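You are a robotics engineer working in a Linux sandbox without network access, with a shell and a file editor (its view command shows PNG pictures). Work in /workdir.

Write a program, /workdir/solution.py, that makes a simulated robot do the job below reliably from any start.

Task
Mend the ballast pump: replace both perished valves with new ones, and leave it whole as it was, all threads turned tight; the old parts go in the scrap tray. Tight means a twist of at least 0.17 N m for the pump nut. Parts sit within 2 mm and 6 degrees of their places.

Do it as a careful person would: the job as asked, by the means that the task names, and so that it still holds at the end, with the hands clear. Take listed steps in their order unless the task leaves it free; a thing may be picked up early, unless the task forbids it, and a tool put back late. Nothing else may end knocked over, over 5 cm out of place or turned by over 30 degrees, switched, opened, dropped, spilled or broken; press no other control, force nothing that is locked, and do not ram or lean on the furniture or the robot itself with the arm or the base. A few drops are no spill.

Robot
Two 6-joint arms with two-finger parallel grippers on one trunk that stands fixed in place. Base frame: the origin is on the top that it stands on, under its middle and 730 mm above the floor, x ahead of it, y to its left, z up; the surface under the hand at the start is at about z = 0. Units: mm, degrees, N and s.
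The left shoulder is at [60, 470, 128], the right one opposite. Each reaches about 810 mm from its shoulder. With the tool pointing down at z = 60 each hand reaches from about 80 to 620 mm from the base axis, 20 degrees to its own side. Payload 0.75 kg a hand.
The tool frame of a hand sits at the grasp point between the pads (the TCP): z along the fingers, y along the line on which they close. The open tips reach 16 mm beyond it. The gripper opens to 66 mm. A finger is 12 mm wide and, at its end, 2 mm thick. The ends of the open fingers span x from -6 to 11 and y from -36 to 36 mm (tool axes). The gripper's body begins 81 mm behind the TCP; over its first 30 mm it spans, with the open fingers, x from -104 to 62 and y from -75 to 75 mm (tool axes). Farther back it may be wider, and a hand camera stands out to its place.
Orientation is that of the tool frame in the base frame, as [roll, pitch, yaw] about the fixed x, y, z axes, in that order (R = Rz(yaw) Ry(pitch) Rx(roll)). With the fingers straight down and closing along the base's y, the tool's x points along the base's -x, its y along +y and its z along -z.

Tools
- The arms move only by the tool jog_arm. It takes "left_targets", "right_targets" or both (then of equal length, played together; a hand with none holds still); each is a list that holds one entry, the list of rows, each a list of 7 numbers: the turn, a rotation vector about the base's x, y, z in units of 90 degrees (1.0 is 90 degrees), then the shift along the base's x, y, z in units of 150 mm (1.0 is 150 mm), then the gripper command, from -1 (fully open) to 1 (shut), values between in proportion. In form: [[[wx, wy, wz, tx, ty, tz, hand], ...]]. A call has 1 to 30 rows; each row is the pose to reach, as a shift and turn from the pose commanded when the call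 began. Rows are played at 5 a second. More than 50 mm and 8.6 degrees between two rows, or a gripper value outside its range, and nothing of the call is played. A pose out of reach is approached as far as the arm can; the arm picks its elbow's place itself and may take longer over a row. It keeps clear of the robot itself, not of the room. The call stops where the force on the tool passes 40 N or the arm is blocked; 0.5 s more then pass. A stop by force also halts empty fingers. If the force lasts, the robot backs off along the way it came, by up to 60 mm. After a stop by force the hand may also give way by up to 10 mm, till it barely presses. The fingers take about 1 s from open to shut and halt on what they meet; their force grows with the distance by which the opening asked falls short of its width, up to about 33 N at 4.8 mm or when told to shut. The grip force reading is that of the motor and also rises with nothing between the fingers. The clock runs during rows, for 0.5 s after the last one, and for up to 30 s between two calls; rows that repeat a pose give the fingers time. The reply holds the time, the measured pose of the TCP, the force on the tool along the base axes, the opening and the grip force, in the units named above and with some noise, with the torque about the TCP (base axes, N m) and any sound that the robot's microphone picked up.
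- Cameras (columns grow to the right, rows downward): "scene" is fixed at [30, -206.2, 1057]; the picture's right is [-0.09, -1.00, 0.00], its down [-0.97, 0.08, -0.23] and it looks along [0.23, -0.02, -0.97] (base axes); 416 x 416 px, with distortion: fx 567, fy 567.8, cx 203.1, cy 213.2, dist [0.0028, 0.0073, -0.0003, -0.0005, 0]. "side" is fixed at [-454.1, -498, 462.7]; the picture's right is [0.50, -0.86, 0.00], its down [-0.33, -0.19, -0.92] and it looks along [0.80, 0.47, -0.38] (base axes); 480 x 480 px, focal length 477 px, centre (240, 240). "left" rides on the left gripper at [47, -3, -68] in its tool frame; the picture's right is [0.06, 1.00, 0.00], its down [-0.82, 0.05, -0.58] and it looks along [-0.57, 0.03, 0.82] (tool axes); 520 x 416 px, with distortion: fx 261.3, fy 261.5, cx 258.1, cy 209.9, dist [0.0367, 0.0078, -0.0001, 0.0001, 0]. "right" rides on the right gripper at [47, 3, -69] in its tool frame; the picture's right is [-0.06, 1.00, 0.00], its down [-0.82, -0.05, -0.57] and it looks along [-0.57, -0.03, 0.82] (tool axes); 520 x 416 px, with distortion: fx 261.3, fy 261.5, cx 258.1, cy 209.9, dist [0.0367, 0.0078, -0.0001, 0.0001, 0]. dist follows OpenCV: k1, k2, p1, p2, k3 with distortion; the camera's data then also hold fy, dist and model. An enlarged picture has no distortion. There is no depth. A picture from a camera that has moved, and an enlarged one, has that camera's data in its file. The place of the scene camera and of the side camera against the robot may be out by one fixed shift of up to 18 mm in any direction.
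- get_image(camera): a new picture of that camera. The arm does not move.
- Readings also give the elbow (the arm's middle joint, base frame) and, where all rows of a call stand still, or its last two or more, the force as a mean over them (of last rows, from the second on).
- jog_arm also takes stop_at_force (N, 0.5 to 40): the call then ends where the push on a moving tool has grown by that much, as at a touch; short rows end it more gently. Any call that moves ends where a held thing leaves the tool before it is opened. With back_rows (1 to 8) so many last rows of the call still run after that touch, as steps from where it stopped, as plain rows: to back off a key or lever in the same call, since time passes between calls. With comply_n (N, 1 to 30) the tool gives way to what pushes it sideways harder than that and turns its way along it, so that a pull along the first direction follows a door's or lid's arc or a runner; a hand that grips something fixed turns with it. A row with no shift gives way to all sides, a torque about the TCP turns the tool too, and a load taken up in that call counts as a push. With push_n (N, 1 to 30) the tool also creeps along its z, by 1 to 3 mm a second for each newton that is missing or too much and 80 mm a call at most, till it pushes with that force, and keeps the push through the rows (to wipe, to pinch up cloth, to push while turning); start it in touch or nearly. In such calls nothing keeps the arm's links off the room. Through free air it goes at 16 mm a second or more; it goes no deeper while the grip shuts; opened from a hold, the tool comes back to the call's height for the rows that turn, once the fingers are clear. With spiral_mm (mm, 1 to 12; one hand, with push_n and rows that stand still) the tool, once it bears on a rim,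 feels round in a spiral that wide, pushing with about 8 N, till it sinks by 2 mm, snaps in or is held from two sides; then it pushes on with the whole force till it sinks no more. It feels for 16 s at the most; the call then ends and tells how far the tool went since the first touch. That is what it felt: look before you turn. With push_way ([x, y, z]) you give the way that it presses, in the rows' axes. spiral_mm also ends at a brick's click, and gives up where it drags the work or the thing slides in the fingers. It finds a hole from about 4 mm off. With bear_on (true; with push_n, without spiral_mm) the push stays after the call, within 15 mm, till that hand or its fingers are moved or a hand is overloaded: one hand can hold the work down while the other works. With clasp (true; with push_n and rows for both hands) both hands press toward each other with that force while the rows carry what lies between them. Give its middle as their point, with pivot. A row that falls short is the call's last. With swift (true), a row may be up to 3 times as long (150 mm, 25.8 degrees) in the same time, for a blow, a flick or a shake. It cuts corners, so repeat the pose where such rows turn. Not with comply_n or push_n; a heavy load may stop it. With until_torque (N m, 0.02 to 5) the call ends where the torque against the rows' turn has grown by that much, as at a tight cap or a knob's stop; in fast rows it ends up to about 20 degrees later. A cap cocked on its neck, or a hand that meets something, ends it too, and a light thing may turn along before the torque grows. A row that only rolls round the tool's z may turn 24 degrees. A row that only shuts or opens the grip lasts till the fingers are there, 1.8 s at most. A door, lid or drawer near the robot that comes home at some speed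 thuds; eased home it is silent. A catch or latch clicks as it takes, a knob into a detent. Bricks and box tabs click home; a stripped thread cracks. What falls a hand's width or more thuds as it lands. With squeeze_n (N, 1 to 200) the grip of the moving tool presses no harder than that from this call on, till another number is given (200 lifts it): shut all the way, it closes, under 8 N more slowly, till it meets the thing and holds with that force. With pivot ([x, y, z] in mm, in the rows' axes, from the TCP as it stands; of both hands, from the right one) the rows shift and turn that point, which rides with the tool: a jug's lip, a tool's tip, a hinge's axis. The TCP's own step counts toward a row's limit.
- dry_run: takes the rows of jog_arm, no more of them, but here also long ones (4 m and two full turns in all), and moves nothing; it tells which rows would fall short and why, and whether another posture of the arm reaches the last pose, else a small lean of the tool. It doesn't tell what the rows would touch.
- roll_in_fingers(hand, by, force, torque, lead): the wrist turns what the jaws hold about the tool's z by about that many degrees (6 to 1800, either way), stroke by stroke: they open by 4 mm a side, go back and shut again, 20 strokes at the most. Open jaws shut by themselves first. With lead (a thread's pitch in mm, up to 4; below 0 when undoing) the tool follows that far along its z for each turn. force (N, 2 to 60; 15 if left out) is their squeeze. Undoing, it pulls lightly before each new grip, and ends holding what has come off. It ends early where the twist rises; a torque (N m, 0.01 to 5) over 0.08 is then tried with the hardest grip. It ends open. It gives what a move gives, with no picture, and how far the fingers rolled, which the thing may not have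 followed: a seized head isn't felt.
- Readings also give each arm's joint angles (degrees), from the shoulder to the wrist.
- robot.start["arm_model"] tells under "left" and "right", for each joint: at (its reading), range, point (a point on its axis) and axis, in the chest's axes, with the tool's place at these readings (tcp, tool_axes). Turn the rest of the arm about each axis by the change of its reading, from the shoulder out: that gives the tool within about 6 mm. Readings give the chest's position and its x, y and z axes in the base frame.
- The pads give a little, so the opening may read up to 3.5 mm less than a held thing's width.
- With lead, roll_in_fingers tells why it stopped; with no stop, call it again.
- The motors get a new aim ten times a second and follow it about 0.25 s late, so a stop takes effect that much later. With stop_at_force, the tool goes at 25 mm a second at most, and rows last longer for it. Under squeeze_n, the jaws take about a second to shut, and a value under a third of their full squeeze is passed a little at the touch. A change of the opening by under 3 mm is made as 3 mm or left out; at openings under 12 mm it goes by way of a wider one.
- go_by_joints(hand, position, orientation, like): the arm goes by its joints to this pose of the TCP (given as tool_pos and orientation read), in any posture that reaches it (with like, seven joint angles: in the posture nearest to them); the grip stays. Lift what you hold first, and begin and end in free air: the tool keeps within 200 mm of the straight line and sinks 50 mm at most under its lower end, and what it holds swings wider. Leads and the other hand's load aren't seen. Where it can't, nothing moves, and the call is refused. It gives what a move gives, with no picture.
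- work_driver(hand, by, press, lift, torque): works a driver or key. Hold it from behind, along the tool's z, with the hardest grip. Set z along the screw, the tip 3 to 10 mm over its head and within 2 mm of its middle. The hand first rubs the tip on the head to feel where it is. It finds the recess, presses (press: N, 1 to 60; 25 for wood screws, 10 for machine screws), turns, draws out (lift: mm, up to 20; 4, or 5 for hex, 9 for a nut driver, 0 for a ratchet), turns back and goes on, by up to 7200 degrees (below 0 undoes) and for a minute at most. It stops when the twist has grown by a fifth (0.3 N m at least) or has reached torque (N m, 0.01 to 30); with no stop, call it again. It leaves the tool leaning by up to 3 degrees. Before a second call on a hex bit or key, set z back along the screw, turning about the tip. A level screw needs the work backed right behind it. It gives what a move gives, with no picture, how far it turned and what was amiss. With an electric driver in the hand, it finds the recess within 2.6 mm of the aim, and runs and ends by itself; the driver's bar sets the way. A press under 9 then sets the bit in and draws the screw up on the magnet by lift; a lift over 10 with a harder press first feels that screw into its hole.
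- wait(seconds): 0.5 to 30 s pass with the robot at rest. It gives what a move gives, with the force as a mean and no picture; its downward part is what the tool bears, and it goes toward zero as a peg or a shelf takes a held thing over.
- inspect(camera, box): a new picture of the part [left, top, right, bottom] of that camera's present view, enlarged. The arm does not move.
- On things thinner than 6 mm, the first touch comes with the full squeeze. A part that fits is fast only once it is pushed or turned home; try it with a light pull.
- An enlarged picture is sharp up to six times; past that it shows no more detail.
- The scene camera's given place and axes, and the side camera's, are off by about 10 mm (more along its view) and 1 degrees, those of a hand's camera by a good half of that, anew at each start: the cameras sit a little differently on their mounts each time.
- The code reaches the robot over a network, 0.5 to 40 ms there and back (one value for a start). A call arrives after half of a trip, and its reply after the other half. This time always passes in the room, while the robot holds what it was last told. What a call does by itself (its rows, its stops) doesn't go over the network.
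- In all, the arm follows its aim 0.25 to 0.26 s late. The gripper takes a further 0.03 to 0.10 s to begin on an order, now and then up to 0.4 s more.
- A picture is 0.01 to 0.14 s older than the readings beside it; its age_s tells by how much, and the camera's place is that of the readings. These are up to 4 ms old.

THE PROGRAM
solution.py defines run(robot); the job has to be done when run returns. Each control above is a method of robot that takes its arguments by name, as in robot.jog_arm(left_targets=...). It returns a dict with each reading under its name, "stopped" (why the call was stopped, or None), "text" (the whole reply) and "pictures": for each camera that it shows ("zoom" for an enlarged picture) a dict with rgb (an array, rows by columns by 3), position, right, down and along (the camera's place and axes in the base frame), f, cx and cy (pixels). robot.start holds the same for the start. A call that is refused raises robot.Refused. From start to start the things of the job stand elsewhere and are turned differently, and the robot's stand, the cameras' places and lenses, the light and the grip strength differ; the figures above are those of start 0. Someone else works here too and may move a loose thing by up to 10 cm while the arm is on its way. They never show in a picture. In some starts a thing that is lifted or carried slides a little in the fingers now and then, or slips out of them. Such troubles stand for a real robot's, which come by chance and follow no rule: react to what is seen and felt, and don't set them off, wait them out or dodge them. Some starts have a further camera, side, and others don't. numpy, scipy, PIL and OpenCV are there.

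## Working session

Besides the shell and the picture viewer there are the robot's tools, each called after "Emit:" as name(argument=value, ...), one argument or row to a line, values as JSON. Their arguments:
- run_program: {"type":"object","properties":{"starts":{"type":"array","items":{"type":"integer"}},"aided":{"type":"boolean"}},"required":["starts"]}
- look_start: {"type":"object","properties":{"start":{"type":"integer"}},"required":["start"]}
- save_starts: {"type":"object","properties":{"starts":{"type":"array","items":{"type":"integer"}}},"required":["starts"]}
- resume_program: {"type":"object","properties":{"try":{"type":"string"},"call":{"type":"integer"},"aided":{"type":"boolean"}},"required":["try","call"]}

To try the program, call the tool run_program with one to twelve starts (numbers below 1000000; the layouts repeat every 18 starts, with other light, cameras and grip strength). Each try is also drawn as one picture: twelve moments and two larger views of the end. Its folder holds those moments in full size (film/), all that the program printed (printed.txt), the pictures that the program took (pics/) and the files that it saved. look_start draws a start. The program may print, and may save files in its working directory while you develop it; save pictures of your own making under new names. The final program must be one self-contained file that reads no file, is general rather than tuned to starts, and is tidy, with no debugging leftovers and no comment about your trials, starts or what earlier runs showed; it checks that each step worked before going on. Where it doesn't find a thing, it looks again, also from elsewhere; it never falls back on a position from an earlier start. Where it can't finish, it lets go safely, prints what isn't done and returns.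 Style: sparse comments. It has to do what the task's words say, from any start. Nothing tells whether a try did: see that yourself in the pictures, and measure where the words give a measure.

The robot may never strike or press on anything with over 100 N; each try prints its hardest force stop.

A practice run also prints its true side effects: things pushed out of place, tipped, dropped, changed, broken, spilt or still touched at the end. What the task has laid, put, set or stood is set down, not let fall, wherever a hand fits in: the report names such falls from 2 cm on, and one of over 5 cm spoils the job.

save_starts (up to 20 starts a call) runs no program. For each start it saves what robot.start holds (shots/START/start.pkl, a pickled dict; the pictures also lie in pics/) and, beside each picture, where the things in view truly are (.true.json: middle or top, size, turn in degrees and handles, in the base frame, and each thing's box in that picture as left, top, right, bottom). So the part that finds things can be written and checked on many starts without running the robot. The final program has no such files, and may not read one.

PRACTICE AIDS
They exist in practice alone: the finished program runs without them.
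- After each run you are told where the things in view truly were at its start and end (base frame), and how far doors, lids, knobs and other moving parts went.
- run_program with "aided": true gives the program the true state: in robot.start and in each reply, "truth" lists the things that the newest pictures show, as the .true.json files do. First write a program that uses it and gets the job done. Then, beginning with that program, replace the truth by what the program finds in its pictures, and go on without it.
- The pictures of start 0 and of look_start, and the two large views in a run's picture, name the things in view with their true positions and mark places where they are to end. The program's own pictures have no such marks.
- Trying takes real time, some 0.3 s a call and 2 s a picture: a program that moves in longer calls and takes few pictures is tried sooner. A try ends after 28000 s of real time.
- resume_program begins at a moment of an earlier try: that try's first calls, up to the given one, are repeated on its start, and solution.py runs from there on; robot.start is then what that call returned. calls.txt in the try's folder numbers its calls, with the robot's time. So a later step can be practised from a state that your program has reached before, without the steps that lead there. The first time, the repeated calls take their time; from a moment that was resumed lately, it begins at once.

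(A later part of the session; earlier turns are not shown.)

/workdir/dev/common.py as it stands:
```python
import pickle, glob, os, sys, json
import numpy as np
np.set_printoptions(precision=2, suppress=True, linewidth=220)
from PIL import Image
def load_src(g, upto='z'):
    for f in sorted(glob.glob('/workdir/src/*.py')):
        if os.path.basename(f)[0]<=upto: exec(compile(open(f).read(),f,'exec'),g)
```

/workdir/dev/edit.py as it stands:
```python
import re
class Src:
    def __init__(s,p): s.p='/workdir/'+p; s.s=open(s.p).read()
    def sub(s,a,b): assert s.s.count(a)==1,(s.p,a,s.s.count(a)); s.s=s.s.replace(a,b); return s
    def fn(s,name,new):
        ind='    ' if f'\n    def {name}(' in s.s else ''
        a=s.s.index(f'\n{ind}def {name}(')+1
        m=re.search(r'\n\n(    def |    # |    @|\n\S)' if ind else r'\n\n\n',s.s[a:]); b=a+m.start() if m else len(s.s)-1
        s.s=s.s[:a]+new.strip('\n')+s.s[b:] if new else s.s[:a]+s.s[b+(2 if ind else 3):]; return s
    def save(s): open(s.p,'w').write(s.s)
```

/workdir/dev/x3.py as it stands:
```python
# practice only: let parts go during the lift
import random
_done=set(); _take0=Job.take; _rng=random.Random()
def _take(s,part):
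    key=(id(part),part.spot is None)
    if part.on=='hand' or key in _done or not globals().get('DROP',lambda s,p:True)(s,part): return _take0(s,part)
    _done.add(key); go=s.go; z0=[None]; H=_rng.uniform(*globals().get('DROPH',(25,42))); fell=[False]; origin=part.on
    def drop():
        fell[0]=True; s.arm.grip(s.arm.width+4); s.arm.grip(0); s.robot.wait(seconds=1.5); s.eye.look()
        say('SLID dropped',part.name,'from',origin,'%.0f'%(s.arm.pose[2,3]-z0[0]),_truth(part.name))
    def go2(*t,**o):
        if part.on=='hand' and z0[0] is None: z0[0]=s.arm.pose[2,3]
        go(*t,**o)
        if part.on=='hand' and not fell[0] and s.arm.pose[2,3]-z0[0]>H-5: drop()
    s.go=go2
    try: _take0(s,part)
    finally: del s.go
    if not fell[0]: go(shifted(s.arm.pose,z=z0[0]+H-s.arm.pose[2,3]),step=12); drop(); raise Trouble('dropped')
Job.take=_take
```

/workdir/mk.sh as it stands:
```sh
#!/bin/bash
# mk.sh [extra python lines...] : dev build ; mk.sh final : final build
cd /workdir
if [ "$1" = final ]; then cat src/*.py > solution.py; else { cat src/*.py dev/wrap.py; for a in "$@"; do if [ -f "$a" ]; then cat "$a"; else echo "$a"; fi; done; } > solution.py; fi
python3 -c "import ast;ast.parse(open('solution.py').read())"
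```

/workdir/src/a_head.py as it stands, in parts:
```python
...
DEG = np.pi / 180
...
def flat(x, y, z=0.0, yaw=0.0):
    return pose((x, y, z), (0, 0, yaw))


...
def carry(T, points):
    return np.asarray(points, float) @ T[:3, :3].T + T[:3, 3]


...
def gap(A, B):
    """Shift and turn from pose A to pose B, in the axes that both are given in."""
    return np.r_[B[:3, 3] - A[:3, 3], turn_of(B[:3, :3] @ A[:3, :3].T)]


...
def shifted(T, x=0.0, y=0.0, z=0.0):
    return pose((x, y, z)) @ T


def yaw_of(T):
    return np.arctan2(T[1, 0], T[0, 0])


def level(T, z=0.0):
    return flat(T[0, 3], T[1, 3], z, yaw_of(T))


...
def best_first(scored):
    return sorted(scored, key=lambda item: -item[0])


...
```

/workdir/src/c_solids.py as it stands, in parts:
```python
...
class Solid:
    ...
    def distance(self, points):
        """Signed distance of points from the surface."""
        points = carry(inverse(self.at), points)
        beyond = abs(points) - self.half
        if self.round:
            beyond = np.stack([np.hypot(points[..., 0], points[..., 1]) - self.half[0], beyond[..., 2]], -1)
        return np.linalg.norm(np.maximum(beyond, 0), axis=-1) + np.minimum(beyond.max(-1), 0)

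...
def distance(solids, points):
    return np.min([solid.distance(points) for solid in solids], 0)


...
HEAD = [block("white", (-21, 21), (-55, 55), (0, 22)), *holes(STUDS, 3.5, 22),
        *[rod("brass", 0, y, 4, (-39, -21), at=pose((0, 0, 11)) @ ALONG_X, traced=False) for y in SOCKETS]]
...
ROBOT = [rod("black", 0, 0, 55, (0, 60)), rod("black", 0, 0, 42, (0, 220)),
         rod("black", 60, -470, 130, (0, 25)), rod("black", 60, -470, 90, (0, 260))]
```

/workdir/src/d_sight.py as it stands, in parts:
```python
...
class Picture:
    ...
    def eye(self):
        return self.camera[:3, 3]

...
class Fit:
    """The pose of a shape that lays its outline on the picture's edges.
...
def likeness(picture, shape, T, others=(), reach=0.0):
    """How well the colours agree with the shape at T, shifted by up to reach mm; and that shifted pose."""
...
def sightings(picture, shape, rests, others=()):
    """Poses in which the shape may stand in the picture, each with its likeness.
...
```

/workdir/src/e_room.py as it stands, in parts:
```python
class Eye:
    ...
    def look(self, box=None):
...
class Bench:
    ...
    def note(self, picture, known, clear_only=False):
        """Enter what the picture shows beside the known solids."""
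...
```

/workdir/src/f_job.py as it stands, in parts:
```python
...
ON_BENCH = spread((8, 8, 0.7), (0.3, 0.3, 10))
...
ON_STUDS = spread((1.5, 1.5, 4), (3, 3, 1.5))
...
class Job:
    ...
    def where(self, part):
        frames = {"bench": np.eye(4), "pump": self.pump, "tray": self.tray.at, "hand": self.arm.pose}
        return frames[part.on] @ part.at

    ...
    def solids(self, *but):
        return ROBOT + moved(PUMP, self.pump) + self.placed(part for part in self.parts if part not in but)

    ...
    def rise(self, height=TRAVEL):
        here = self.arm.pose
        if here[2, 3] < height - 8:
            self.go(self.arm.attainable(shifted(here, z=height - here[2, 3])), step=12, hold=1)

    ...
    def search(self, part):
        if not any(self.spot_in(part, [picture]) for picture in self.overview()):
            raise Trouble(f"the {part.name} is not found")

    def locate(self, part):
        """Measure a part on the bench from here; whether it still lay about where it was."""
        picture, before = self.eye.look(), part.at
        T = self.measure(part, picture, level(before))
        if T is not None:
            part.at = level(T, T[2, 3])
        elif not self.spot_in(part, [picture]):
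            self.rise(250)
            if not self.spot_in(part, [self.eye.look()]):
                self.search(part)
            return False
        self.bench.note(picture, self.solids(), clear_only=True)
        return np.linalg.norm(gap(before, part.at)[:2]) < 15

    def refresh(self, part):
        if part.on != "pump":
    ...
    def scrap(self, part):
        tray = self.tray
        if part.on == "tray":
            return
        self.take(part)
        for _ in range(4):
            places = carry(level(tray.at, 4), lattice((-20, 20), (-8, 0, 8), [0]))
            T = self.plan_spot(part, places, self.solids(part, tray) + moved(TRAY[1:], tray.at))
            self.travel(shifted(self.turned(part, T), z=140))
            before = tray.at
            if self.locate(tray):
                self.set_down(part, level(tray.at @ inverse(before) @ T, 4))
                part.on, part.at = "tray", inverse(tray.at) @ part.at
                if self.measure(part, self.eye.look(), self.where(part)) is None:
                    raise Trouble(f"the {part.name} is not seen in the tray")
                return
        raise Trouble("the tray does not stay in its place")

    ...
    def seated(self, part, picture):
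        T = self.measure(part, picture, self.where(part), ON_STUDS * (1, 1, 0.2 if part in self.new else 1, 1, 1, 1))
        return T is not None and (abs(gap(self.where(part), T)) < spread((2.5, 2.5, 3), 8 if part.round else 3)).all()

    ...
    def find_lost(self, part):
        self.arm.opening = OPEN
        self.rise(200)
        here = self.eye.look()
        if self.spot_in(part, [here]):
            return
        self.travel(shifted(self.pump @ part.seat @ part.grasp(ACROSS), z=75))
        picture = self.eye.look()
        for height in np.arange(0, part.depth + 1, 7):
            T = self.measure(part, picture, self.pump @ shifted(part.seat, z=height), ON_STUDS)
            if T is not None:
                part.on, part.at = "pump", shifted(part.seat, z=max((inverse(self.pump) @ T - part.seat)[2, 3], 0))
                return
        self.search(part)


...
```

```bash
cd /workdir && python3 - <<'E'
import sys; sys.path.insert(0,'dev')
from edit import Src
s=Src('src/f_job.py')
s.fn('measure','''
    def measure(self, part, picture, guess, slack=ON_BENCH):
        """The part's pose near guess and its merit, which is 0 where the picture does not show it there."""
        others = self.solids(part)
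        fit = Fit(picture, part.shape, guess, slack, others)
        alike = likeness(picture, part.shape, fit.pose, others)[0]
        return (fit.share > 0.5 and fit.count >= 10 and alike > 0.1) * alike * fit.share * fit.count, fit.pose
''')
s.fn('spot_in','''
    def spot_in(self, part, pictures, merit=0.0):
        """Look for the part on the bench in these pictures; a find has to beat merit."""
        rests = [flat(0, 0, 0, yaw * DEG) for yaw in ([0] if part.round else range(-90, 90, 10))]
        if part.shape is HEAD:
            rests += [rest @ flat(0, 0, 0, np.pi) for rest in rests]
        if part.on:
            rests = [flat(0, 0, 0, yaw_of(self.where(part))) @ rest for rest in rests]
        others = self.solids(part)[len(ROBOT):]
        found = [(score, T, picture) for picture in pictures for score, T in sightings(picture, part.shape, rests)
                 if score > 0.1 and distance(others, carry(T, [0, 0, 6])) > 4]
        T = best_first([(merit, None)] + [self.measure(part, picture, T) for _, T, picture in best_first(found)[:6]])[0][1]
        if T is not None:
            part.on, part.at = "bench", level(T)
        return T is not None
''')
s.fn('locate','''
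    def locate(self, part):
        """Measure a part on the bench from here; whether it still lay about where it was."""
        picture, before = self.eye.look(), part.at
        merit, T = self.measure(part, picture, level(before))
        if merit:
            part.at = level(T, T[2, 3])
        if not (merit and part.round or self.spot_in(part, [picture], 1.25 * merit) or merit):
            self.rise(250)
            if not self.spot_in(part, [self.eye.look()]):
                self.search(part)
            return False
        self.bench.note(picture, self.solids(), clear_only=True)
        return np.linalg.norm(gap(before, part.at)[:2]) < 15
''')
s.sub("if self.measure(part, self.eye.look(), self.where(part)) is None:","if not self.measure(part, self.eye.look(), self.where(part))[0]:")
s.sub('''        T = self.measure(part, picture, self.where(part), ON_STUDS * (1, 1, 0.2 if part in self.new else 1, 1, 1, 1))
        return T is not None and (''','''        merit, T = self.measure(part, picture, self.where(part), ON_STUDS * (1, 1, 0.2 if part in self.new else 1, 1, 1, 1))
        return merit > 0 and (''')
s.sub('''            T = self.measure(part, picture, self.pump @ shifted(part.seat, z=height), ON_STUDS)
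            if T is not None:''','''            merit, T = self.measure(part, picture, self.pump @ shifted(part.seat, z=height), ON_STUDS)
            if merit:''')
s.save()
E
python3 dev/replay.py 019_start11 0 && grep -A7 'spot_in scrap' /tmp/replay.txt | cut -c1-150
```

```text
  > spot_in scrap tray
    fit #25 red share 0.93 n 28 d [-6.1 5.9 -0.0 -0.0 -0.0 -3.1] at [224.1 -284.1 -0.0] t[-0.1 0.0] y6.9
    fit #25 red share 0.98 n 50 d [1.0 0.6 -1.1 -0.0 0.0 -3.0] at [238.0 -293.1 -1.1] t[0.0 -0.0] y-83.0
    fit #25 red share 0.56 n 36 d [2.5 -0.5 -1.5 -0.1 0.1 -2.7] at [238.5 -292.4 -1.5] t[0.1 -0.0] y-82.7
    fit #25 red share 0.90 n 36 d [-9.0 -1.3 -0.3 -0.0 -0.0 -3.1] at [238.9 -295.8 -0.3] t[0.0 0.0] y-83.1
    fit #25 red share 0.49 n 27 d [-1.8 -4.6 -0.2 -0.0 0.1 -3.2] at [233.8 -295.2 -0.2] t[0.0 -0.1] y-83.2
    fit #25 red share 0.97 n 29 d [2.5 5.9 -0.1 -0.0 -0.0 7.2] at [238.0 -296.0 -0.1] t[0.0 0.0] y-82.8
    = spot_in scrap tray bench [238.0 -293.1 0.0] t[0.0 0.0] y-83.0 True cpu 3.8 [([238.0, -293.0, 11.0], -83.0, 0)]
  > spot_in new valve
    fit #25 orange share 1.00 n 16 d [0.3 -0.2 -0.0 0.0 0.0 5.2] at [-10.7 -136.6 -0.0] t[0.0 -0.0] y5.2
    fit #25 orange share 1.00 n 16 d [0.2 0.1 -0.0 0.0 0.0 3.9] at [130.7 -236.4 -0.0] t[0.0 -0.0] y3.9
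    fit #25 orange share 1.00 n 16 d [0.5 -0.7 -0.0 -0.0 0.0 2.0] at [131.4 -237.2 -0.0] t[0.0 0.0] y2.0
    fit #25 orange share 1.00 n 16 d [0.2 -0.1 -0.1 0.0 -0.0 -11.5] at [130.5 -237.1 -0.1] t[-0.0 0.0] y-11.5
    fit #25 orange share 1.00 n 16 d [-0.4 -0.5 -0.0 -0.0 0.0 -2.0] at [130.6 -237.4 -0.0] t[0.0 0.0] y-2.0
    fit #25 orange share 1.00 n 17 d [0.2 -0.8 -0.0 0.0 0.0 -0.9] at [131.2 -235.3 -0.0] t[0.0 -0.0] y-0.9
```

```bash
cd /workdir && ./mk.sh dev/x3.py 'DROP=lambda s,p:_rng.random()<0.4' && echo ok
```

```text
ok
```

Emit:
run_program(
  starts=[11,2,8,5,16,17],
  aided=true,
)

```text
start 11: the program ran to its end; ended at 1510 s after 939 calls; force stops 0; side effects: pump nut is still touched; picture: runs/020_start11/film.png
truly, at the start (base frame, mm): new valve middle [131.0, -236.0, 12.0], turned 31.0 degrees; new valve middle [-10.0, -136.0, 12.0], turned -104.0 degrees; valve plate middle [220.0, -100.0, 52.0], turned -90.0 degrees; pump head middle [212.0, -100.0, 70.0], turned -90.0 degrees; clamp bar middle [220.0, -100.0, 86.0], turned -90.0 degrees; pump nut middle [220.0, -55.0, 96.0], turned -90.0 degrees; pump nut middle [220.0, -145.0, 96.0], turned -90.0 degrees; scrap tray top [238.0, -293.0, 4.0], turned 97.0 degrees; large gear middle [240.0, 446.0, 38.0], turned -90.0 degrees; large gear middle [240.0, 524.0, 38.0], turned -90.0 degrees; gear holder middle [240.0, 485.0, 10.0], turned -90.0 degrees; scrap tray middle [238.0, -293.0, 11.0], turned -83.0 degrees; leaflet middle [477.0, -181.0, 133.0], turned -87.0 degrees; bearing bar middle [360.0, 290.0, 17.0], turned -90.0 degrees; bar rest middle [360.0, 310.0, 7.0], turned -90.0 degrees; leaflet middle [539.0, 320.0, 133.0], turned -90.0 degrees
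truly, at the end (base frame, mm): new valve middle [220.0, -83.0, 50.0], turned 91.0 degrees; new valve middle [220.0, -117.0, 50.0], turned -90.0 degrees; valve plate middle [220.0, -99.0, 52.0], turned -90.0 degrees; pump head middle [212.0, -99.0, 70.0], turned -90.0 degrees; clamp bar middle [220.0, -101.0, 86.0], turned -90.0 degrees; pump nut middle [207.0, 68.0, 7.0], turned -101.0 degrees; pump nut middle [220.0, -145.0, 97.0], turned 138.0 degrees; perished valve middle [241.0, -312.0, 16.0], turned -89.0 degrees; perished valve middle [236.0, -272.0, 16.0], turned -90.0 degrees; scrap tray top [238.0, -293.0, 4.0], turned 97.0 degrees; scrap tray middle [238.0, -293.0, 11.0], turned -83.0 degrees; leaflet middle [477.0, -181.0, 133.0], turned -87.0 degrees; drive joint middle [275.0, 95.0, 15.0], turned -90.0 degrees; gearbox nut middle [207.0, 101.0, 7.0], turned -95.0 degrees; gearbox nut middle [145.0, 95.0, 7.0], turned -90.0 degrees; drive joint middle [330.0, 95.0, 15.0], turned -90.0 degrees
Mishap: dropped
Mishap: dropped
Mishap: the clamp bar does not come along
Mishap: the pump head does not come along
Mishap: dropped
Mishap: the nut does not sit right
Mishap: the fingers missed the nut
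Mishap: the fingers missed the nut
Mishap: the fingers missed the nut
Mishap: the fingers missed the nut
Mishap: the nut does not come down
END step 13 Trouble: it went wrong too often

start 2: the program ran to its end; ended at 1634 s after 1146 calls; force stops 0; side effects: gear joint was pushed out of place; picture: runs/020_start2/film.png
truly, at the start (base frame, mm): new valve middle [312.0, -7.0, 12.0], turned -90.0 degrees; new valve middle [298.0, 33.0, 12.0], turned -105.0 degrees; valve plate middle [320.0, -100.0, 52.0], turned -90.0 degrees; pump head middle [312.0, -100.0, 70.0], turned -90.0 degrees; clamp bar middle [320.0, -100.0, 86.0], turned -90.0 degrees; pump nut middle [320.0, -55.0, 96.0], turned -90.0 degrees; pump nut middle [320.0, -145.0, 96.0], turned -90.0 degrees; scrap tray top [284.0, -240.0, 4.0], turned -20.0 degrees; large gear middle [340.0, 446.0, 38.0], turned -90.0 degrees; large gear middle [340.0, 524.0, 38.0], turned -90.0 degrees; gear holder middle [340.0, 485.0, 10.0], turned -90.0 degrees; leaflet middle [555.0, -276.0, 133.0], turned -80.0 degrees; scrap tray middle [284.0, -240.0, 11.0], turned 160.0 degrees; bar rest middle [460.0, 310.0, 7.0], turned -90.0 degrees; bearing bar middle [460.0, 290.0, 17.0], turned -90.0 degrees; bronze bush middle [235.0, 350.0, 8.0], turned -90.0 degrees
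truly, at the end (base frame, mm): new valve middle [320.0, -83.0, 50.0], turned -91.0 degrees; new valve middle [320.0, -117.0, 50.0], turned -89.0 degrees; valve plate middle [320.0, -99.0, 52.0], turned -90.0 degrees; pump head middle [312.0, -100.0, 70.0], turned -89.0 degrees; clamp bar middle [321.0, -99.0, 86.0], turned -90.0 degrees; pump nut middle [419.0, 111.0, 7.0], turned 23.0 degrees; pump nut middle [237.0, -98.0, 12.0], turned -36.0 degrees; perished valve middle [303.0, -245.0, 16.0], turned -32.0 degrees; perished valve middle [265.0, -231.0, 16.0], turned 146.0 degrees; scrap tray top [284.0, -240.0, 4.0], turned -20.0 degrees; large gear middle [340.0, 446.0, 38.0], turned -90.0 degrees; large gear middle [340.0, 524.0, 38.0], turned -90.0 degrees; gear holder middle [340.0, 485.0, 10.0], turned -90.0 degrees; scrap tray middle [284.0, -240.0, 11.0], turned 160.0 degrees; bar rest middle [460.0, 310.0, 7.0], turned -90.0 degrees; bearing bar middle [460.0, 290.0, 17.0], turned -90.0 degrees
Mishap: dropped
Mishap: dropped
Mishap: dropped
Mishap: the pump head does not come along
Mishap: the valve plate does not come along
Mishap: dropped
Mishap: the new valve is not seen in the hand
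Mishap: the fingers met something
Mishap: dropped
Mishap: dropped
Mishap: dropped
Mishap: the nut does not stay in its place
Mishap: the nut does not stay in its place
Mishap: the nut does not stay in its place
Mishap: the nut does not stay in its place
Mishap: the nut does not stay in its place
Mishap: the nut does not stay in its place
END step 13 Trouble: it went wrong too often

start 8: the program ran to its end; ended at 641 s after 410 calls; force stops 0; side effects: none; picture: runs/020_start8/film.png
truly, at the start (base frame, mm): new valve middle [144.0, -72.0, 12.0], turned 166.0 degrees; new valve middle [102.0, -138.0, 12.0], turned 94.0 degrees; valve plate middle [220.0, -100.0, 52.0], turned -90.0 degrees; pump head middle [212.0, -100.0, 70.0], turned -90.0 degrees; clamp bar middle [220.0, -100.0, 86.0], turned -90.0 degrees; pump nut middle [220.0, -55.0, 96.0], turned -90.0 degrees; pump nut middle [220.0, -145.0, 96.0], turned -90.0 degrees; scrap tray top [275.0, -347.0, 4.0], turned 165.0 degrees; large gear middle [240.0, 446.0, 38.0], turned -90.0 degrees; large gear middle [240.0, 524.0, 38.0], turned -90.0 degrees; gear holder middle [240.0, 485.0, 10.0], turned -90.0 degrees; scrap tray middle [275.0, -347.0, 11.0], turned -15.0 degrees; bearing bar middle [360.0, 290.0, 17.0], turned -90.0 degrees; bar rest middle [360.0, 310.0, 7.0], turned -90.0 degrees; leaflet middle [539.0, 320.0, 133.0], turned -90.0 degrees; leaflet middle [479.0, -251.0, 133.0], turned -85.0 degrees
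truly, at the end (base frame, mm): new valve middle [144.0, -72.0, 12.0], turned 166.0 degrees; new valve middle [100.0, -138.0, 12.0], turned 94.0 degrees; valve plate middle [347.0, 47.0, 21.0], turned -26.0 degrees; pump head middle [65.0, -240.0, 11.0], turned -121.0 degrees; clamp bar middle [146.0, -193.0, 10.0], turned -79.0 degrees; pump nut middle [240.0, -5.0, 7.0], turned -60.0 degrees; pump nut middle [263.0, -236.0, 7.0], turned -26.0 degrees; perished valve middle [220.0, -83.0, 50.0], turned -90.0 degrees; perished valve middle [220.0, -117.0, 50.0], turned -90.0 degrees; leaflet middle [479.0, -251.0, 133.0], turned -85.0 degrees; drive joint middle [330.0, 95.0, 15.0], turned -90.0 degrees; large gear middle [240.0, 446.0, 38.0], turned -90.0 degrees; large gear middle [240.0, 524.0, 38.0], turned -90.0 degrees; drive joint middle [275.0, 95.0, 15.0], turned -90.0 degrees; gear holder middle [240.0, 485.0, 10.0], turned -90.0 degrees; gearbox nut middle [207.0, 95.0, 7.0], turned -90.0 degrees
Mishap: dropped
Mishap: the arm was stopped: stopped in row 5 (right hand): the held thing left the tool; the commanded pose is now the measured one
Mishap: the arm was stopped: stopped in row 9 (right hand): the held thing left the tool; the commanded pose is now the measured one
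Mishap: the arm was stopped: stopped in row 11 (right hand): the held thing left the tool; the commanded pose is now the measured one
Mishap: the valve plate is not found
Mishap: the valve plate is not found
Mishap: the valve plate is not found
Mishap: the valve plate is not found
Mishap: the valve plate is not found
END step 5 Trouble: it went wrong too often

start 5: the program ran to its end; ended at 569 s after 361 calls; force stops 0; side effects: none; picture: runs/020_start5/film.png
truly, at the start (base frame, mm): new valve middle [252.0, 28.0, 12.0], turned 114.0 degrees; new valve middle [184.0, -264.0, 12.0], turned 17.0 degrees; valve plate middle [220.0, -100.0, 52.0], turned -90.0 degrees; pump head middle [212.0, -100.0, 70.0], turned -90.0 degrees; clamp bar middle [220.0, -100.0, 86.0], turned -90.0 degrees; pump nut middle [220.0, -55.0, 96.0], turned -90.0 degrees; pump nut middle [220.0, -145.0, 96.0], turned -90.0 degrees; scrap tray top [300.0, -314.0, 4.0], turned -142.0 degrees; leaflet middle [539.0, 320.0, 133.0], turned -90.0 degrees; scrap tray middle [300.0, -314.0, 11.0], turned 38.0 degrees; large gear middle [240.0, 446.0, 38.0], turned -90.0 degrees; large gear middle [240.0, 524.0, 38.0], turned -90.0 degrees; leaflet middle [492.0, -213.0, 133.0], turned -88.0 degrees; gear holder middle [240.0, 485.0, 10.0], turned -90.0 degrees; bearing bar middle [360.0, 290.0, 17.0], turned -90.0 degrees; bar rest middle [360.0, 310.0, 7.0], turned -90.0 degrees
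truly, at the end (base frame, mm): new valve middle [252.0, 28.0, 12.0], turned 114.0 degrees; new valve middle [184.0, -264.0, 12.0], turned 17.0 degrees; valve plate middle [220.0, -99.0, 52.0], turned -90.0 degrees; pump head middle [212.0, -100.0, 70.0], turned -89.0 degrees; clamp bar middle [335.0, 20.0, 5.0], turned -60.0 degrees; pump nut middle [94.0, -269.0, 7.0], turned 96.0 degrees; pump nut middle [287.0, -219.0, 7.0], turned -19.0 degrees; scrap tray top [300.0, -314.0, 4.0], turned -142.0 degrees; leaflet middle [492.0, -213.0, 133.0], turned -88.0 degrees; drive joint middle [330.0, 95.0, 15.0], turned -90.0 degrees; leaflet middle [539.0, 320.0, 133.0], turned -90.0 degrees; drive joint middle [275.0, 95.0, 15.0], turned -90.0 degrees; large gear middle [240.0, 446.0, 38.0], turned -90.0 degrees; large gear middle [240.0, 524.0, 38.0], turned -90.0 degrees; gear holder middle [240.0, 485.0, 10.0], turned -90.0 degrees; gearbox nut middle [207.0, 95.0, 7.0], turned -90.0 degrees
Mishap: the pump head does not come along
Mishap: the pump does not look as it should
Mishap: the valve plate is not found
Mishap: the valve plate is not found
Mishap: the valve plate is not found
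Mishap: the valve plate is not found
Mishap: the valve plate is not found
END step 5 Trouble: it went wrong too often

start 16: the program ran to its end; ended at 696 s after 470 calls; force stops 0; side effects: none; picture: runs/020_start16/film.png
truly, at the start (base frame, mm): new valve middle [259.0, -83.0, 12.0], turned 80.0 degrees; new valve middle [159.0, -220.0, 12.0], turned -63.0 degrees; valve plate middle [320.0, -150.0, 52.0], turned -90.0 degrees; pump head middle [312.0, -150.0, 70.0], turned -90.0 degrees; clamp bar middle [320.0, -150.0, 86.0], turned -90.0 degrees; pump nut middle [320.0, -105.0, 96.0], turned -90.0 degrees; pump nut middle [320.0, -195.0, 96.0], turned -90.0 degrees; scrap tray top [375.0, -371.0, 4.0], turned 57.0 degrees; large gear middle [340.0, 474.0, 38.0], turned -90.0 degrees; large gear middle [340.0, 396.0, 38.0], turned -90.0 degrees; gear holder middle [340.0, 435.0, 10.0], turned -90.0 degrees; scrap tray middle [375.0, -371.0, 11.0], turned -123.0 degrees; leaflet middle [620.0, -257.0, 133.0], turned -81.0 degrees; bar rest middle [460.0, 260.0, 7.0], turned -90.0 degrees; bearing bar middle [460.0, 240.0, 17.0], turned -90.0 degrees; beacon mast middle [372.0, -657.0, 31.0], turned -90.0 degrees
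truly, at the end (base frame, mm): 
Mishap: dropped
Mishap: the pump head does not come along
Mishap: the valve plate does not come along
Mishap: dropped
Mishap: the perished valve is not found
Mishap: the perished valve is not found
Mishap: the perished valve is not found
Mishap: the perished valve is not found
Mishap: the perished valve is not found
END step 6 Trouble: it went wrong too often

start 17: the program ran to its end; ended at 704 s after 455 calls; force stops 0; side effects: none; picture: runs/020_start17/film.png
truly, at the start (base frame, mm): new valve middle [377.0, 7.0, 12.0], turned -167.0 degrees; new valve middle [147.0, -21.0, 12.0], turned 47.0 degrees; valve plate middle [320.0, -100.0, 52.0], turned -90.0 degrees; pump head middle [312.0, -100.0, 70.0], turned -90.0 degrees; clamp bar middle [320.0, -100.0, 86.0], turned -90.0 degrees; pump nut middle [320.0, -55.0, 96.0], turned -90.0 degrees; pump nut middle [320.0, -145.0, 96.0], turned -90.0 degrees; scrap tray top [330.0, -255.0, 4.0], turned 66.0 degrees; drive joint middle [375.0, 95.0, 15.0], turned -90.0 degrees; gearbox nut middle [307.0, 95.0, 7.0], turned -90.0 degrees; drive joint middle [430.0, 95.0, 15.0], turned -90.0 degrees; scrap tray middle [330.0, -255.0, 11.0], turned -114.0 degrees; gearbox nut middle [245.0, 95.0, 7.0], turned -90.0 degrees; bronze bush middle [235.0, 185.0, 8.0], turned -90.0 degrees; bronze bush middle [235.0, 240.0, 8.0], turned -90.0 degrees; leaflet middle [609.0, -201.0, 133.0], turned -79.0 degrees
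truly, at the end (base frame, mm): new valve middle [377.0, 7.0, 12.0], turned -167.0 degrees; new valve middle [147.0, -21.0, 12.0], turned 47.0 degrees; valve plate middle [242.0, 17.0, 7.0], turned -150.0 degrees; pump head middle [190.0, -121.0, 11.0], turned -90.0 degrees; clamp bar middle [217.0, -254.0, 5.0], turned -120.0 degrees; pump nut middle [420.0, -254.0, 7.0], turned -174.0 degrees; pump nut middle [156.0, -206.0, 7.0], turned 113.0 degrees; perished valve middle [320.0, -83.0, 50.0], turned -90.0 degrees; perished valve middle [321.0, -264.0, 12.0], turned 0.0 degrees; scrap tray top [330.0, -255.0, 4.0], turned 66.0 degrees; scrap tray middle [330.0, -255.0, 11.0], turned -114.0 degrees; large gear middle [340.0, 446.0, 38.0], turned -90.0 degrees; large gear middle [340.0, 524.0, 38.0], turned -90.0 degrees; leaflet middle [609.0, -201.0, 133.0], turned -79.0 degrees; gear holder middle [340.0, 485.0, 10.0], turned -90.0 degrees; bronze bush middle [235.0, 350.0, 8.0], turned -90.0 degrees
Mishap: the pump head does not come along
Mishap: the valve plate does not come along
Mishap: dropped
Mishap: the perished valve is not seen in the hand
Mishap: the perished valve is not seen in the hand
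Mishap: the perished valve is not seen in the hand
Mishap: the perished valve does not come down
Mishap: the perished valve is not seen in the tray
END step 6 Trouble: it went wrong too often
```

```bash
cd /workdir && python3 dev/stats.py 020 | cut -c1-190 | awk '!seen[$0]++'
```

```text
020_start11 END step 13 Trouble: it went wrong too often | tries 8:1 9:1 10:1 11:0 11:1 12:1 13:1 | bills 5 Fz 17.6
      [1] SLID dropped nut from pump 27 [([220.0, -55.0, 96.0], -90.0, 0), ([297.0, -314.0, 7.0], 150.0, 180)]
      [1] dropped
      [2] SLID dropped nut from pump 39 [([207.0, 68.0, 7.0], -101.0, 0), ([297.0, -314.0, 7.0], 150.0, 180)]
      [2] dropped
      [3] SLID dropped clamp bar from pump 27 [([220.0, -100.0, 86.0], -90.0, 0)]
      [3] the clamp bar does not come along
      [4] SLID dropped pump head from pump 30 [([212.0, -100.0, 70.0], -90.0, 0)]
      [4] the pump head does not come along
      [11] SLID dropped pump head from bench 28 [([67.0, -166.0, 11.0], -119.0, 0)]
      [11] dropped
      [13] SLID nut #669 [-2.0 -0.1 5.0 0.0 0.5 0.0] [-1.8 -0.1 5.0]
      [13] the nut does not sit right
      [13] the fingers missed the nut
      [13] the nut does not come down
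020_start16 END step 6 Trouble: it went wrong too often | tries  | bills 0 Fz 17.9
      [2] !! heard: thud
      [2] SLID dropped nut from pump 36 [([184.0, -77.0, 7.0], -151.0, 180), ([407.0, -272.0, 7.0], 117.0, 0)]
      [4] SLID dropped pump head from pump 25 [([311.0, -150.0, 70.0], -90.0, 0)]
      [5] SLID dropped valve plate from pump 36 [([320.0, -150.0, 52.0], -90.0, 0)]
      [5] the valve plate does not come along
      [6] SLID dropped perished valve from pump 30 [([320.0, -133.0, 50.0], -90.0, 0), ([321.0, -168.0, 79.0], -91.0, 1)]
      [6] dropped
      [6] the perished valve is not found
020_start17 END step 6 Trouble: it went wrong too often | tries  | bills 0 Fz 14.8
      [4] SLID dropped pump head from pump 36 [([311.0, -100.0, 70.0], -90.0, 0)]
      [5] SLID dropped valve plate from pump 35 [([320.0, -100.0, 52.0], -90.0, 0)]
      [5] SLID valve plate #354 [0.6 -0.1 8.1 -0.0 -0.4 -0.0] [0.4 -0.1 8.1]
      [6] SLID dropped perished valve from pump 31 [([321.0, -114.0, 51.0], -93.0, 69)]
      [6] the perished valve is not seen in the hand
      [6] SLID perished valve #433 [-2.1 0.0 -3.8 0.0 -1.7 0.0] [-2.8 0.0 -3.7]
      [6] the perished valve does not come down
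      [6] SLID perished valve #444 [-1.2 0.0 4.2 0.0 -1.3 -0.0] [-1.7 0.0 4.3]
      [6] the perished valve is not seen in the tray
020_start2 END step 13 Trouble: it went wrong too often | tries 8:0 8:0 8:1 8:1 9:0 9:1 10:0 10:1 11:0 11:1 12:1 13:0 13:0 13:0 13:0 13:0 13:0 | bills 5 Fz 17.1
      [1] SLID dropped nut from pump 32 [([320.0, -55.0, 96.0], -90.0, 0), ([237.0, -98.0, 12.0], -36.0, 90)]
      [2] SLID dropped nut from pump 38 [([419.0, 111.0, 7.0], 23.0, 180), ([237.0, -98.0, 12.0], -36.0, 90)]
      [3] SLID dropped clamp bar from pump 32 [([321.0, -100.0, 86.0], -90.0, 0)]
      [3] dropped
      [4] SLID dropped pump head from pump 35 [([312.0, -100.0, 70.0], -89.0, 0)]
      [5] SLID dropped valve plate from pump 26 [([320.0, -100.0, 52.0], -90.0, 0)]
      [8] SLID dropped new valve from bench 24 [([312.0, -7.0, 12.0], -90.0, 0), ([297.0, 31.0, 12.0], -101.0, 0)]
      [8] dropped
      [8] the new valve is not seen in the hand
      [8] the fingers met something
      [9] SLID dropped new valve from bench 21 [([313.0, -8.0, 12.0], -95.0, 0), ([320.0, -117.0, 50.0], -89.0, 0)]
      [9] dropped
      [10] SLID dropped valve plate from bench 38 [([161.0, -170.0, 7.0], -120.0, 0)]
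      [10] dropped
      [11] SLID dropped pump head from bench 20 [([195.0, -26.0, 11.0], -120.0, 0)]
      [13] moved nut bench [224.8 -90.4 0.0] t[0.0 0.0] y148.8 False
      [13] moved nut bench [224.1 -90.7 0.0] t[0.0 0.0] y143.5 False
      [13] moved nut bench [225.2 -92.6 0.0] t[0.0 0.0] y143.5 False
      [13] moved nut bench [225.1 -89.3 0.0] t[0.0 0.0] y147.2 False
      [13] moved nut bench [225.0 -89.6 0.0] t[0.0 0.0] y143.4 False
      [13] the nut does not stay in its place
      [13] moved nut bench [225.0 -90.1 0.0] t[0.0 0.0] y143.2 False
      [13] moved nut bench [225.1 -89.2 0.0] t[0.0 0.0] y143.7 False
      [13] moved nut bench [226.2 -92.1 0.0] t[0.0 0.0] y143.8 False
      [13] moved nut bench [225.3 -89.1 0.0] t[0.0 0.0] y143.7 False
      [13] moved nut bench [225.2 -92.4 0.0] t[0.0 0.0] y140.8 False
      [13] moved nut bench [225.1 -92.2 0.0] t[0.0 0.0] y140.9 False
      [13] moved nut bench [225.6 -92.5 0.0] t[0.0 0.0] y141.1 False
      [13] moved nut bench [225.0 -89.9 0.0] t[0.0 0.0] y138.2 False
      [13] moved nut bench [225.5 -91.6 0.0] t[0.0 0.0] y138.3 False
      [13] moved nut bench [225.5 -89.9 0.0] t[0.0 0.0] y148.4 False
      [13] moved nut bench [224.8 -90.3 0.0] t[0.0 0.0] y137.8 False
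      [13] moved nut bench [224.6 -89.9 0.0] t[0.0 0.0] y137.1 False
      [13] moved nut bench [224.1 -90.5 0.0] t[0.0 0.0] y137.7 False
      [13] moved nut bench [225.2 -89.4 0.0] t[0.0 0.0] y138.5 False
      [13] moved nut bench [225.4 -92.0 0.0] t[0.0 0.0] y138.6 False
      [13] moved nut bench [225.2 -89.8 0.0] t[0.0 0.0] y138.2 False
      [13] moved nut bench [226.0 -91.9 0.0] t[0.0 0.0] y138.2 False
      [13] moved nut bench [224.8 -90.0 0.0] t[0.0 0.0] y145.2 False
      [13] moved nut bench [225.4 -91.6 0.0] t[0.0 0.0] y144.8 False
      [13] moved nut bench [225.1 -89.3 0.0] t[0.0 0.0] y141.7 False
      [13] moved nut bench [225.6 -92.0 0.0] t[0.0 0.0] y141.7 False
      [13] moved nut bench [225.5 -92.2 0.0] t[0.0 0.0] y141.7 False
      [13] moved nut bench [225.6 -92.2 0.0] t[0.0 0.0] y141.7 False
      [13] moved nut bench [224.2 -90.6 0.0] t[0.0 0.0] y147.0 False
      [13] moved nut bench [224.7 -89.7 0.0] t[0.0 0.0] y144.2 False
      [13] moved nut bench [225.7 -91.9 0.0] t[0.0 0.0] y144.3 False
      [13] moved nut bench [225.8 -92.2 0.0] t[0.0 0.0] y144.3 False
      [13] moved nut bench [224.9 -89.6 0.0] t[0.0 0.0] y145.1 False
      [13] moved nut bench [225.6 -92.5 0.0] t[0.0 0.0] y142.2 False
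020_start5 END step 5 Trouble: it went wrong too often | tries  | bills 0 Fz 16.1
      [3] !! right hand out of reach, approached as far as the arm can: row 13 (row 13: the arm is s
      [4] SLID dropped pump head from pump 40 [([212.0, -100.0, 70.0], -89.0, 0)]
      [5] the pump does not look as it should
      [5] the valve plate is not found
020_start8 END step 5 Trouble: it went wrong too often | tries  | bills 0 Fz 11.5
      [2] SLID dropped nut from pump 37 [([240.0, -5.0, 7.0], -60.0, 0), ([263.0, -236.0, 7.0], -26.0, 0)]
      [3] #211 l; the commanded pose is now the measured one
      [3] the arm was stopped: stopped in row 5 (right hand): the held thing left the tool; the commanded pose is now the measured one
      [3] !! heard: thud
      [3] #237 l; the commanded pose is now the measured one
      [3] the arm was stopped: stopped in row 9 (right hand): the held thing left the tool; the commanded pose is now the measured one
      [5] !! heard: thud
      [5] #307 l; the commanded pose is now the measured one
      [5] the arm was stopped: stopped in row 11 (right hand): the held thing left the tool; the commanded pose is now the measured one
      [5] !! right hand out of reach, approached as far as the arm can: row 4 (row 4: the arm is str
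```

```bash
cd /workdir && grep -B9 -A3 'left the tool; the commanded pose is now the measured one$' runs/020_start8/log.txt | sed 's/^ *//' | cut -c1-200 | head -70; grep -c 'left the tool' runs/0*/log.txt | grep -v ':0'
```

```text
#205 375.4s [-0.7 2.8 99.6] t[-0.1 -0.1] y-90.1 j6 -20.0/-19.9 F [1.2 -0.2 2.6] T 0.02 w 35.2 0.1  
#206 376.5s [0.0 4.1 98.5] t[0.1 0.1] y-90.0 j6 -20.0/-20.0 F [0.6 0.3 1.5] T -0.05 w 35.2 0.1  
#207 377.7s [-0.3 2.8 99.0] t[0.1 -0.1] y-90.0 j6 -20.0/-20.1 F [2.7 7.6 0.5] T -0.04 w 35.2 0.2  
= reach_for clamp bar pump [0.0 0.0 81.0] t[0.0 0.0] y0.0  cpu 0.3 
> close_on clamp bar
#208 378.8s [-0.2 2.8 99.0] t[0.1 -0.1] y-90.0 j6 -20.0/-20.0 F [0.5 1.0 -1.3] T 0.04 w 18.8 32.6  
= close_on clamp bar pump [0.0 0.0 81.0] t[0.0 0.0] y0.0  cpu 0.0 
#209 380.3s [0.1 2.0 107.5] t[0.1 -0.1] y-89.9 j6 -20.2/-20.2 F [-0.3 0.4 -4.5] T -0.03 w 18.8 33.5  
#210 381.8s [0.3 2.9 117.7] t[0.1 -0.1] y-90.1 j6 -20.0/-20.0 F [0.4 1.3 -4.2] T 0.04 w 18.8 33.1  
#211 383.7s [0.0 2.4 127.3] t[0.0 0.0] y-90.1 j6 -20.0/-20.2 F [-0.2 -1.9 -0.7] T 0.01 w 0.0 25.8  stopped in row 5 (right hand): the held thing left the tool; the commanded pose is now the measured o
TROUBLE in take the arm was stopped: stopped in row 5 (right hand): the held thing left the tool; the commanded pose is now the measured one
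TROUBLE in remove the arm was stopped: stopped in row 5 (right hand): the held thing left the tool; the commanded pose is now the measured one
> recover
#212 384.8s [0.3 2.8 127.5] t[0.2 0.1] y-90.1 j6 -20.0/-20.0 F [-0.2 -0.7 -1.0] T -0.01 w 35.2 0.2  
#213 386.1s [1.8 5.9 157.7] t[0.5 0.7] y-90.0 j6 -20.0/-20.0 F [0.4 1.1 -4.1] T 0.03 w 35.2 0.1  
--
= close_on clamp bar pump [0.0 0.0 81.0] t[0.0 0.0] y0.0  cpu 0.0 
#233 408.3s [0.3 3.2 107.8] t[-0.2 -0.3] y-90.0 j6 -20.2/-20.5 F [0.6 -0.3 -4.3] T 0.01 w 18.8 33.0  
#234 410.0s [1.0 3.8 117.2] t[-0.2 -0.3] y-90.0 j6 -20.3/-20.4 F [-0.2 -0.8 -4.3] T -0.00 w 18.8 32.8  
#235 411.7s [0.6 3.2 127.8] t[-0.2 -0.2] y-89.9 j6 -20.4/-20.4 F [-0.7 0.8 -5.4] T -0.03 w 18.8 33.0  
= take clamp bar hand [2.9 -0.0 19.2] t[0.0 0.0] y-90.0  cpu 0.4 
> park clamp bar
> set_down clamp bar
#236 413.0s [1.2 4.3 154.6] t[-0.2 -0.2] y-89.7 j6 -20.6/-20.4 F [0.0 0.3 -4.4] T 0.00 w 18.8 32.3  
!! heard: thud
#237 415.7s [-170.1 -115.5 163.3] t[0.2 0.2] y-91.2 j6 7.6/7.5 F [0.1 -2.9 -2.1] T 0.00 w 0.0 25.4  stopped in row 9 (right hand): the held thing left the tool; the commanded pose is now the measured 
TROUBLE in set_down the arm was stopped: stopped in row 9 (right hand): the held thing left the tool; the commanded pose is now the measured one
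TROUBLE in park the arm was stopped: stopped in row 9 (right hand): the held thing left the tool; the commanded pose is now the measured one
TROUBLE in remove the arm was stopped: stopped in row 9 (right hand): the held thing left the tool; the commanded pose is now the measured one
> recover
#238 416.8s [-170.1 -115.8 163.4] t[0.2 0.2] y-91.2 j6 7.6/7.7 F [-0.2 0.7 -2.3] T -0.02 w 35.2 0.1  
> find_lost clamp bar
--
#302 504.0s [-0.1 3.4 102.5] t[0.3 -0.0] y-89.9 j6 -20.0/-20.1 F [-0.4 0.7 -4.5] T 0.01 w 41.2 32.8  
#303 505.5s [0.6 4.0 113.3] t[0.2 -0.3] y-89.9 j6 -20.0/-20.1 F [-1.4 -1.8 -5.3] T 0.02 w 41.2 32.5  
#304 507.0s [1.1 4.0 122.6] t[0.2 -0.1] y-89.9 j6 -20.1/-20.0 F [0.3 0.7 -5.7] T 0.00 w 41.2 32.4  
#305 508.5s [1.9 4.3 132.8] t[0.2 -0.1] y-90.0 j6 -20.1/-20.0 F [0.4 1.5 -5.2] T 0.01 w 41.2 32.9  
= take valve plate hand [3.3 -0.0 19.2] t[0.0 0.0] y-90.0  cpu 0.3 
> park valve plate
> set_down valve plate
#306 509.6s [1.9 5.0 154.7] t[0.2 -0.0] y-90.1 j6 -20.1/-20.0 F [0.4 0.4 -3.9] T -0.01 w 41.2 32.6  
!! heard: thud
#307 512.8s [118.1 118.2 139.2] t[-1.3 -1.5] y-30.8 j6 -86.2/-86.1 F [6.3 12.1 2.1] T 0.02 w 0.0 26.0  stopped in row 11 (right hand): the held thing left the tool; the commanded pose is now the measu
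TROUBLE in set_down the arm was stopped: stopped in row 11 (right hand): the held thing left the tool; the commanded pose is now the measured one
TROUBLE in park the arm was stopped: stopped in row 11 (right hand): the held thing left the tool; the commanded pose is now the measured one
TROUBLE in remove the arm was stopped: stopped in row 11 (right hand): the held thing left the tool; the commanded pose is now the measured one
> recover
#308 513.9s [119.6 118.3 159.3] t[-0.0 0.1] y-30.9 j6 -86.2/-86.1 F [-3.4 -6.8 -3.3] T 0.03 w 57.6 0.0  
> find_lost valve plate
runs/015_start14/log.txt:6
runs/017_start13/log.txt:3
runs/020_start8/log.txt:11
```

```bash
cd /workdir && for r in runs/01[4-9]* runs/020*; do echo -n "$(basename $r) steps=$(grep -c '==== STEP' $r/log.txt): "; awk '/^==== STEP/{k=$3} /^SLID/&&$2!="dropped"{printf "slid@%s ",k} /^ *#.*left the tool/{printf "SLIP@%s(%s %s %s %s) ",k,$2,$3,$4,$5} /does not come along|not in the hand/&&/TROUBLE in (take|check_hold)/{printf "lost@%s ",k}' $r/log.txt; echo; done; ls runs/020_start8; sed -n 1,3p runs/020_start8/calls.txt
```

```text
014_start0 steps=1: 
014_start11 steps=1: 
014_start17 steps=1: 
014_start9 steps=1: 
015_start0 steps=3: 
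015_start12 steps=15: 
015_start14 steps=4: SLIP@3(374.0s [0.5 4.7 128.2]) 
015_start9 steps=16: 
016_start0 steps=17: 
016_start14 steps=17: 
016_start4 steps=17: 
016_start9 steps=17: 
017_start1 steps=17: slid@2 
017_start10 steps=17: 
017_start11 steps=11: 
017_start12 steps=17: 
017_start13 steps=17: slid@11 SLIP@12(881.2s [89.3 -111.3 71.0]) 
017_start15 steps=17: 
017_start2 steps=17: 
017_start3 steps=17: 
017_start5 steps=17: 
017_start6 steps=17: 
017_start7 steps=17: 
017_start8 steps=17: slid@3 slid@4 
018_start16 steps=2: 
018_start17 steps=2: 
018_start20 steps=2: 
018_start23 steps=2: 
018_start26 steps=2: 
018_start29 steps=2: 
019_start11 steps=8: 
020_start11 steps=14: lost@3 lost@4 slid@13 
020_start16 steps=7: lost@4 lost@5 
020_start17 steps=7: lost@4 lost@5 slid@5 slid@6 slid@6 
020_start2 steps=14: lost@4 lost@5 
020_start5 steps=6: lost@4 
020_start8 steps=6: SLIP@3(383.7s [0.0 2.4 127.3]) SLIP@3(415.7s [-170.1 -115.5 163.3]) SLIP@5(512.8s [118.1 118.2 139.2]) 
calls.pkl
calls.txt
film
film.png
log.txt
pics
printed.txt
solution.py
step0.pkl
step1.pkl
step2.pkl
step3.pkl
step4.pkl
step5.pkl
1 0.1 s get_image
2 2.2 s jog_arm
3 2.2 s get_image
```

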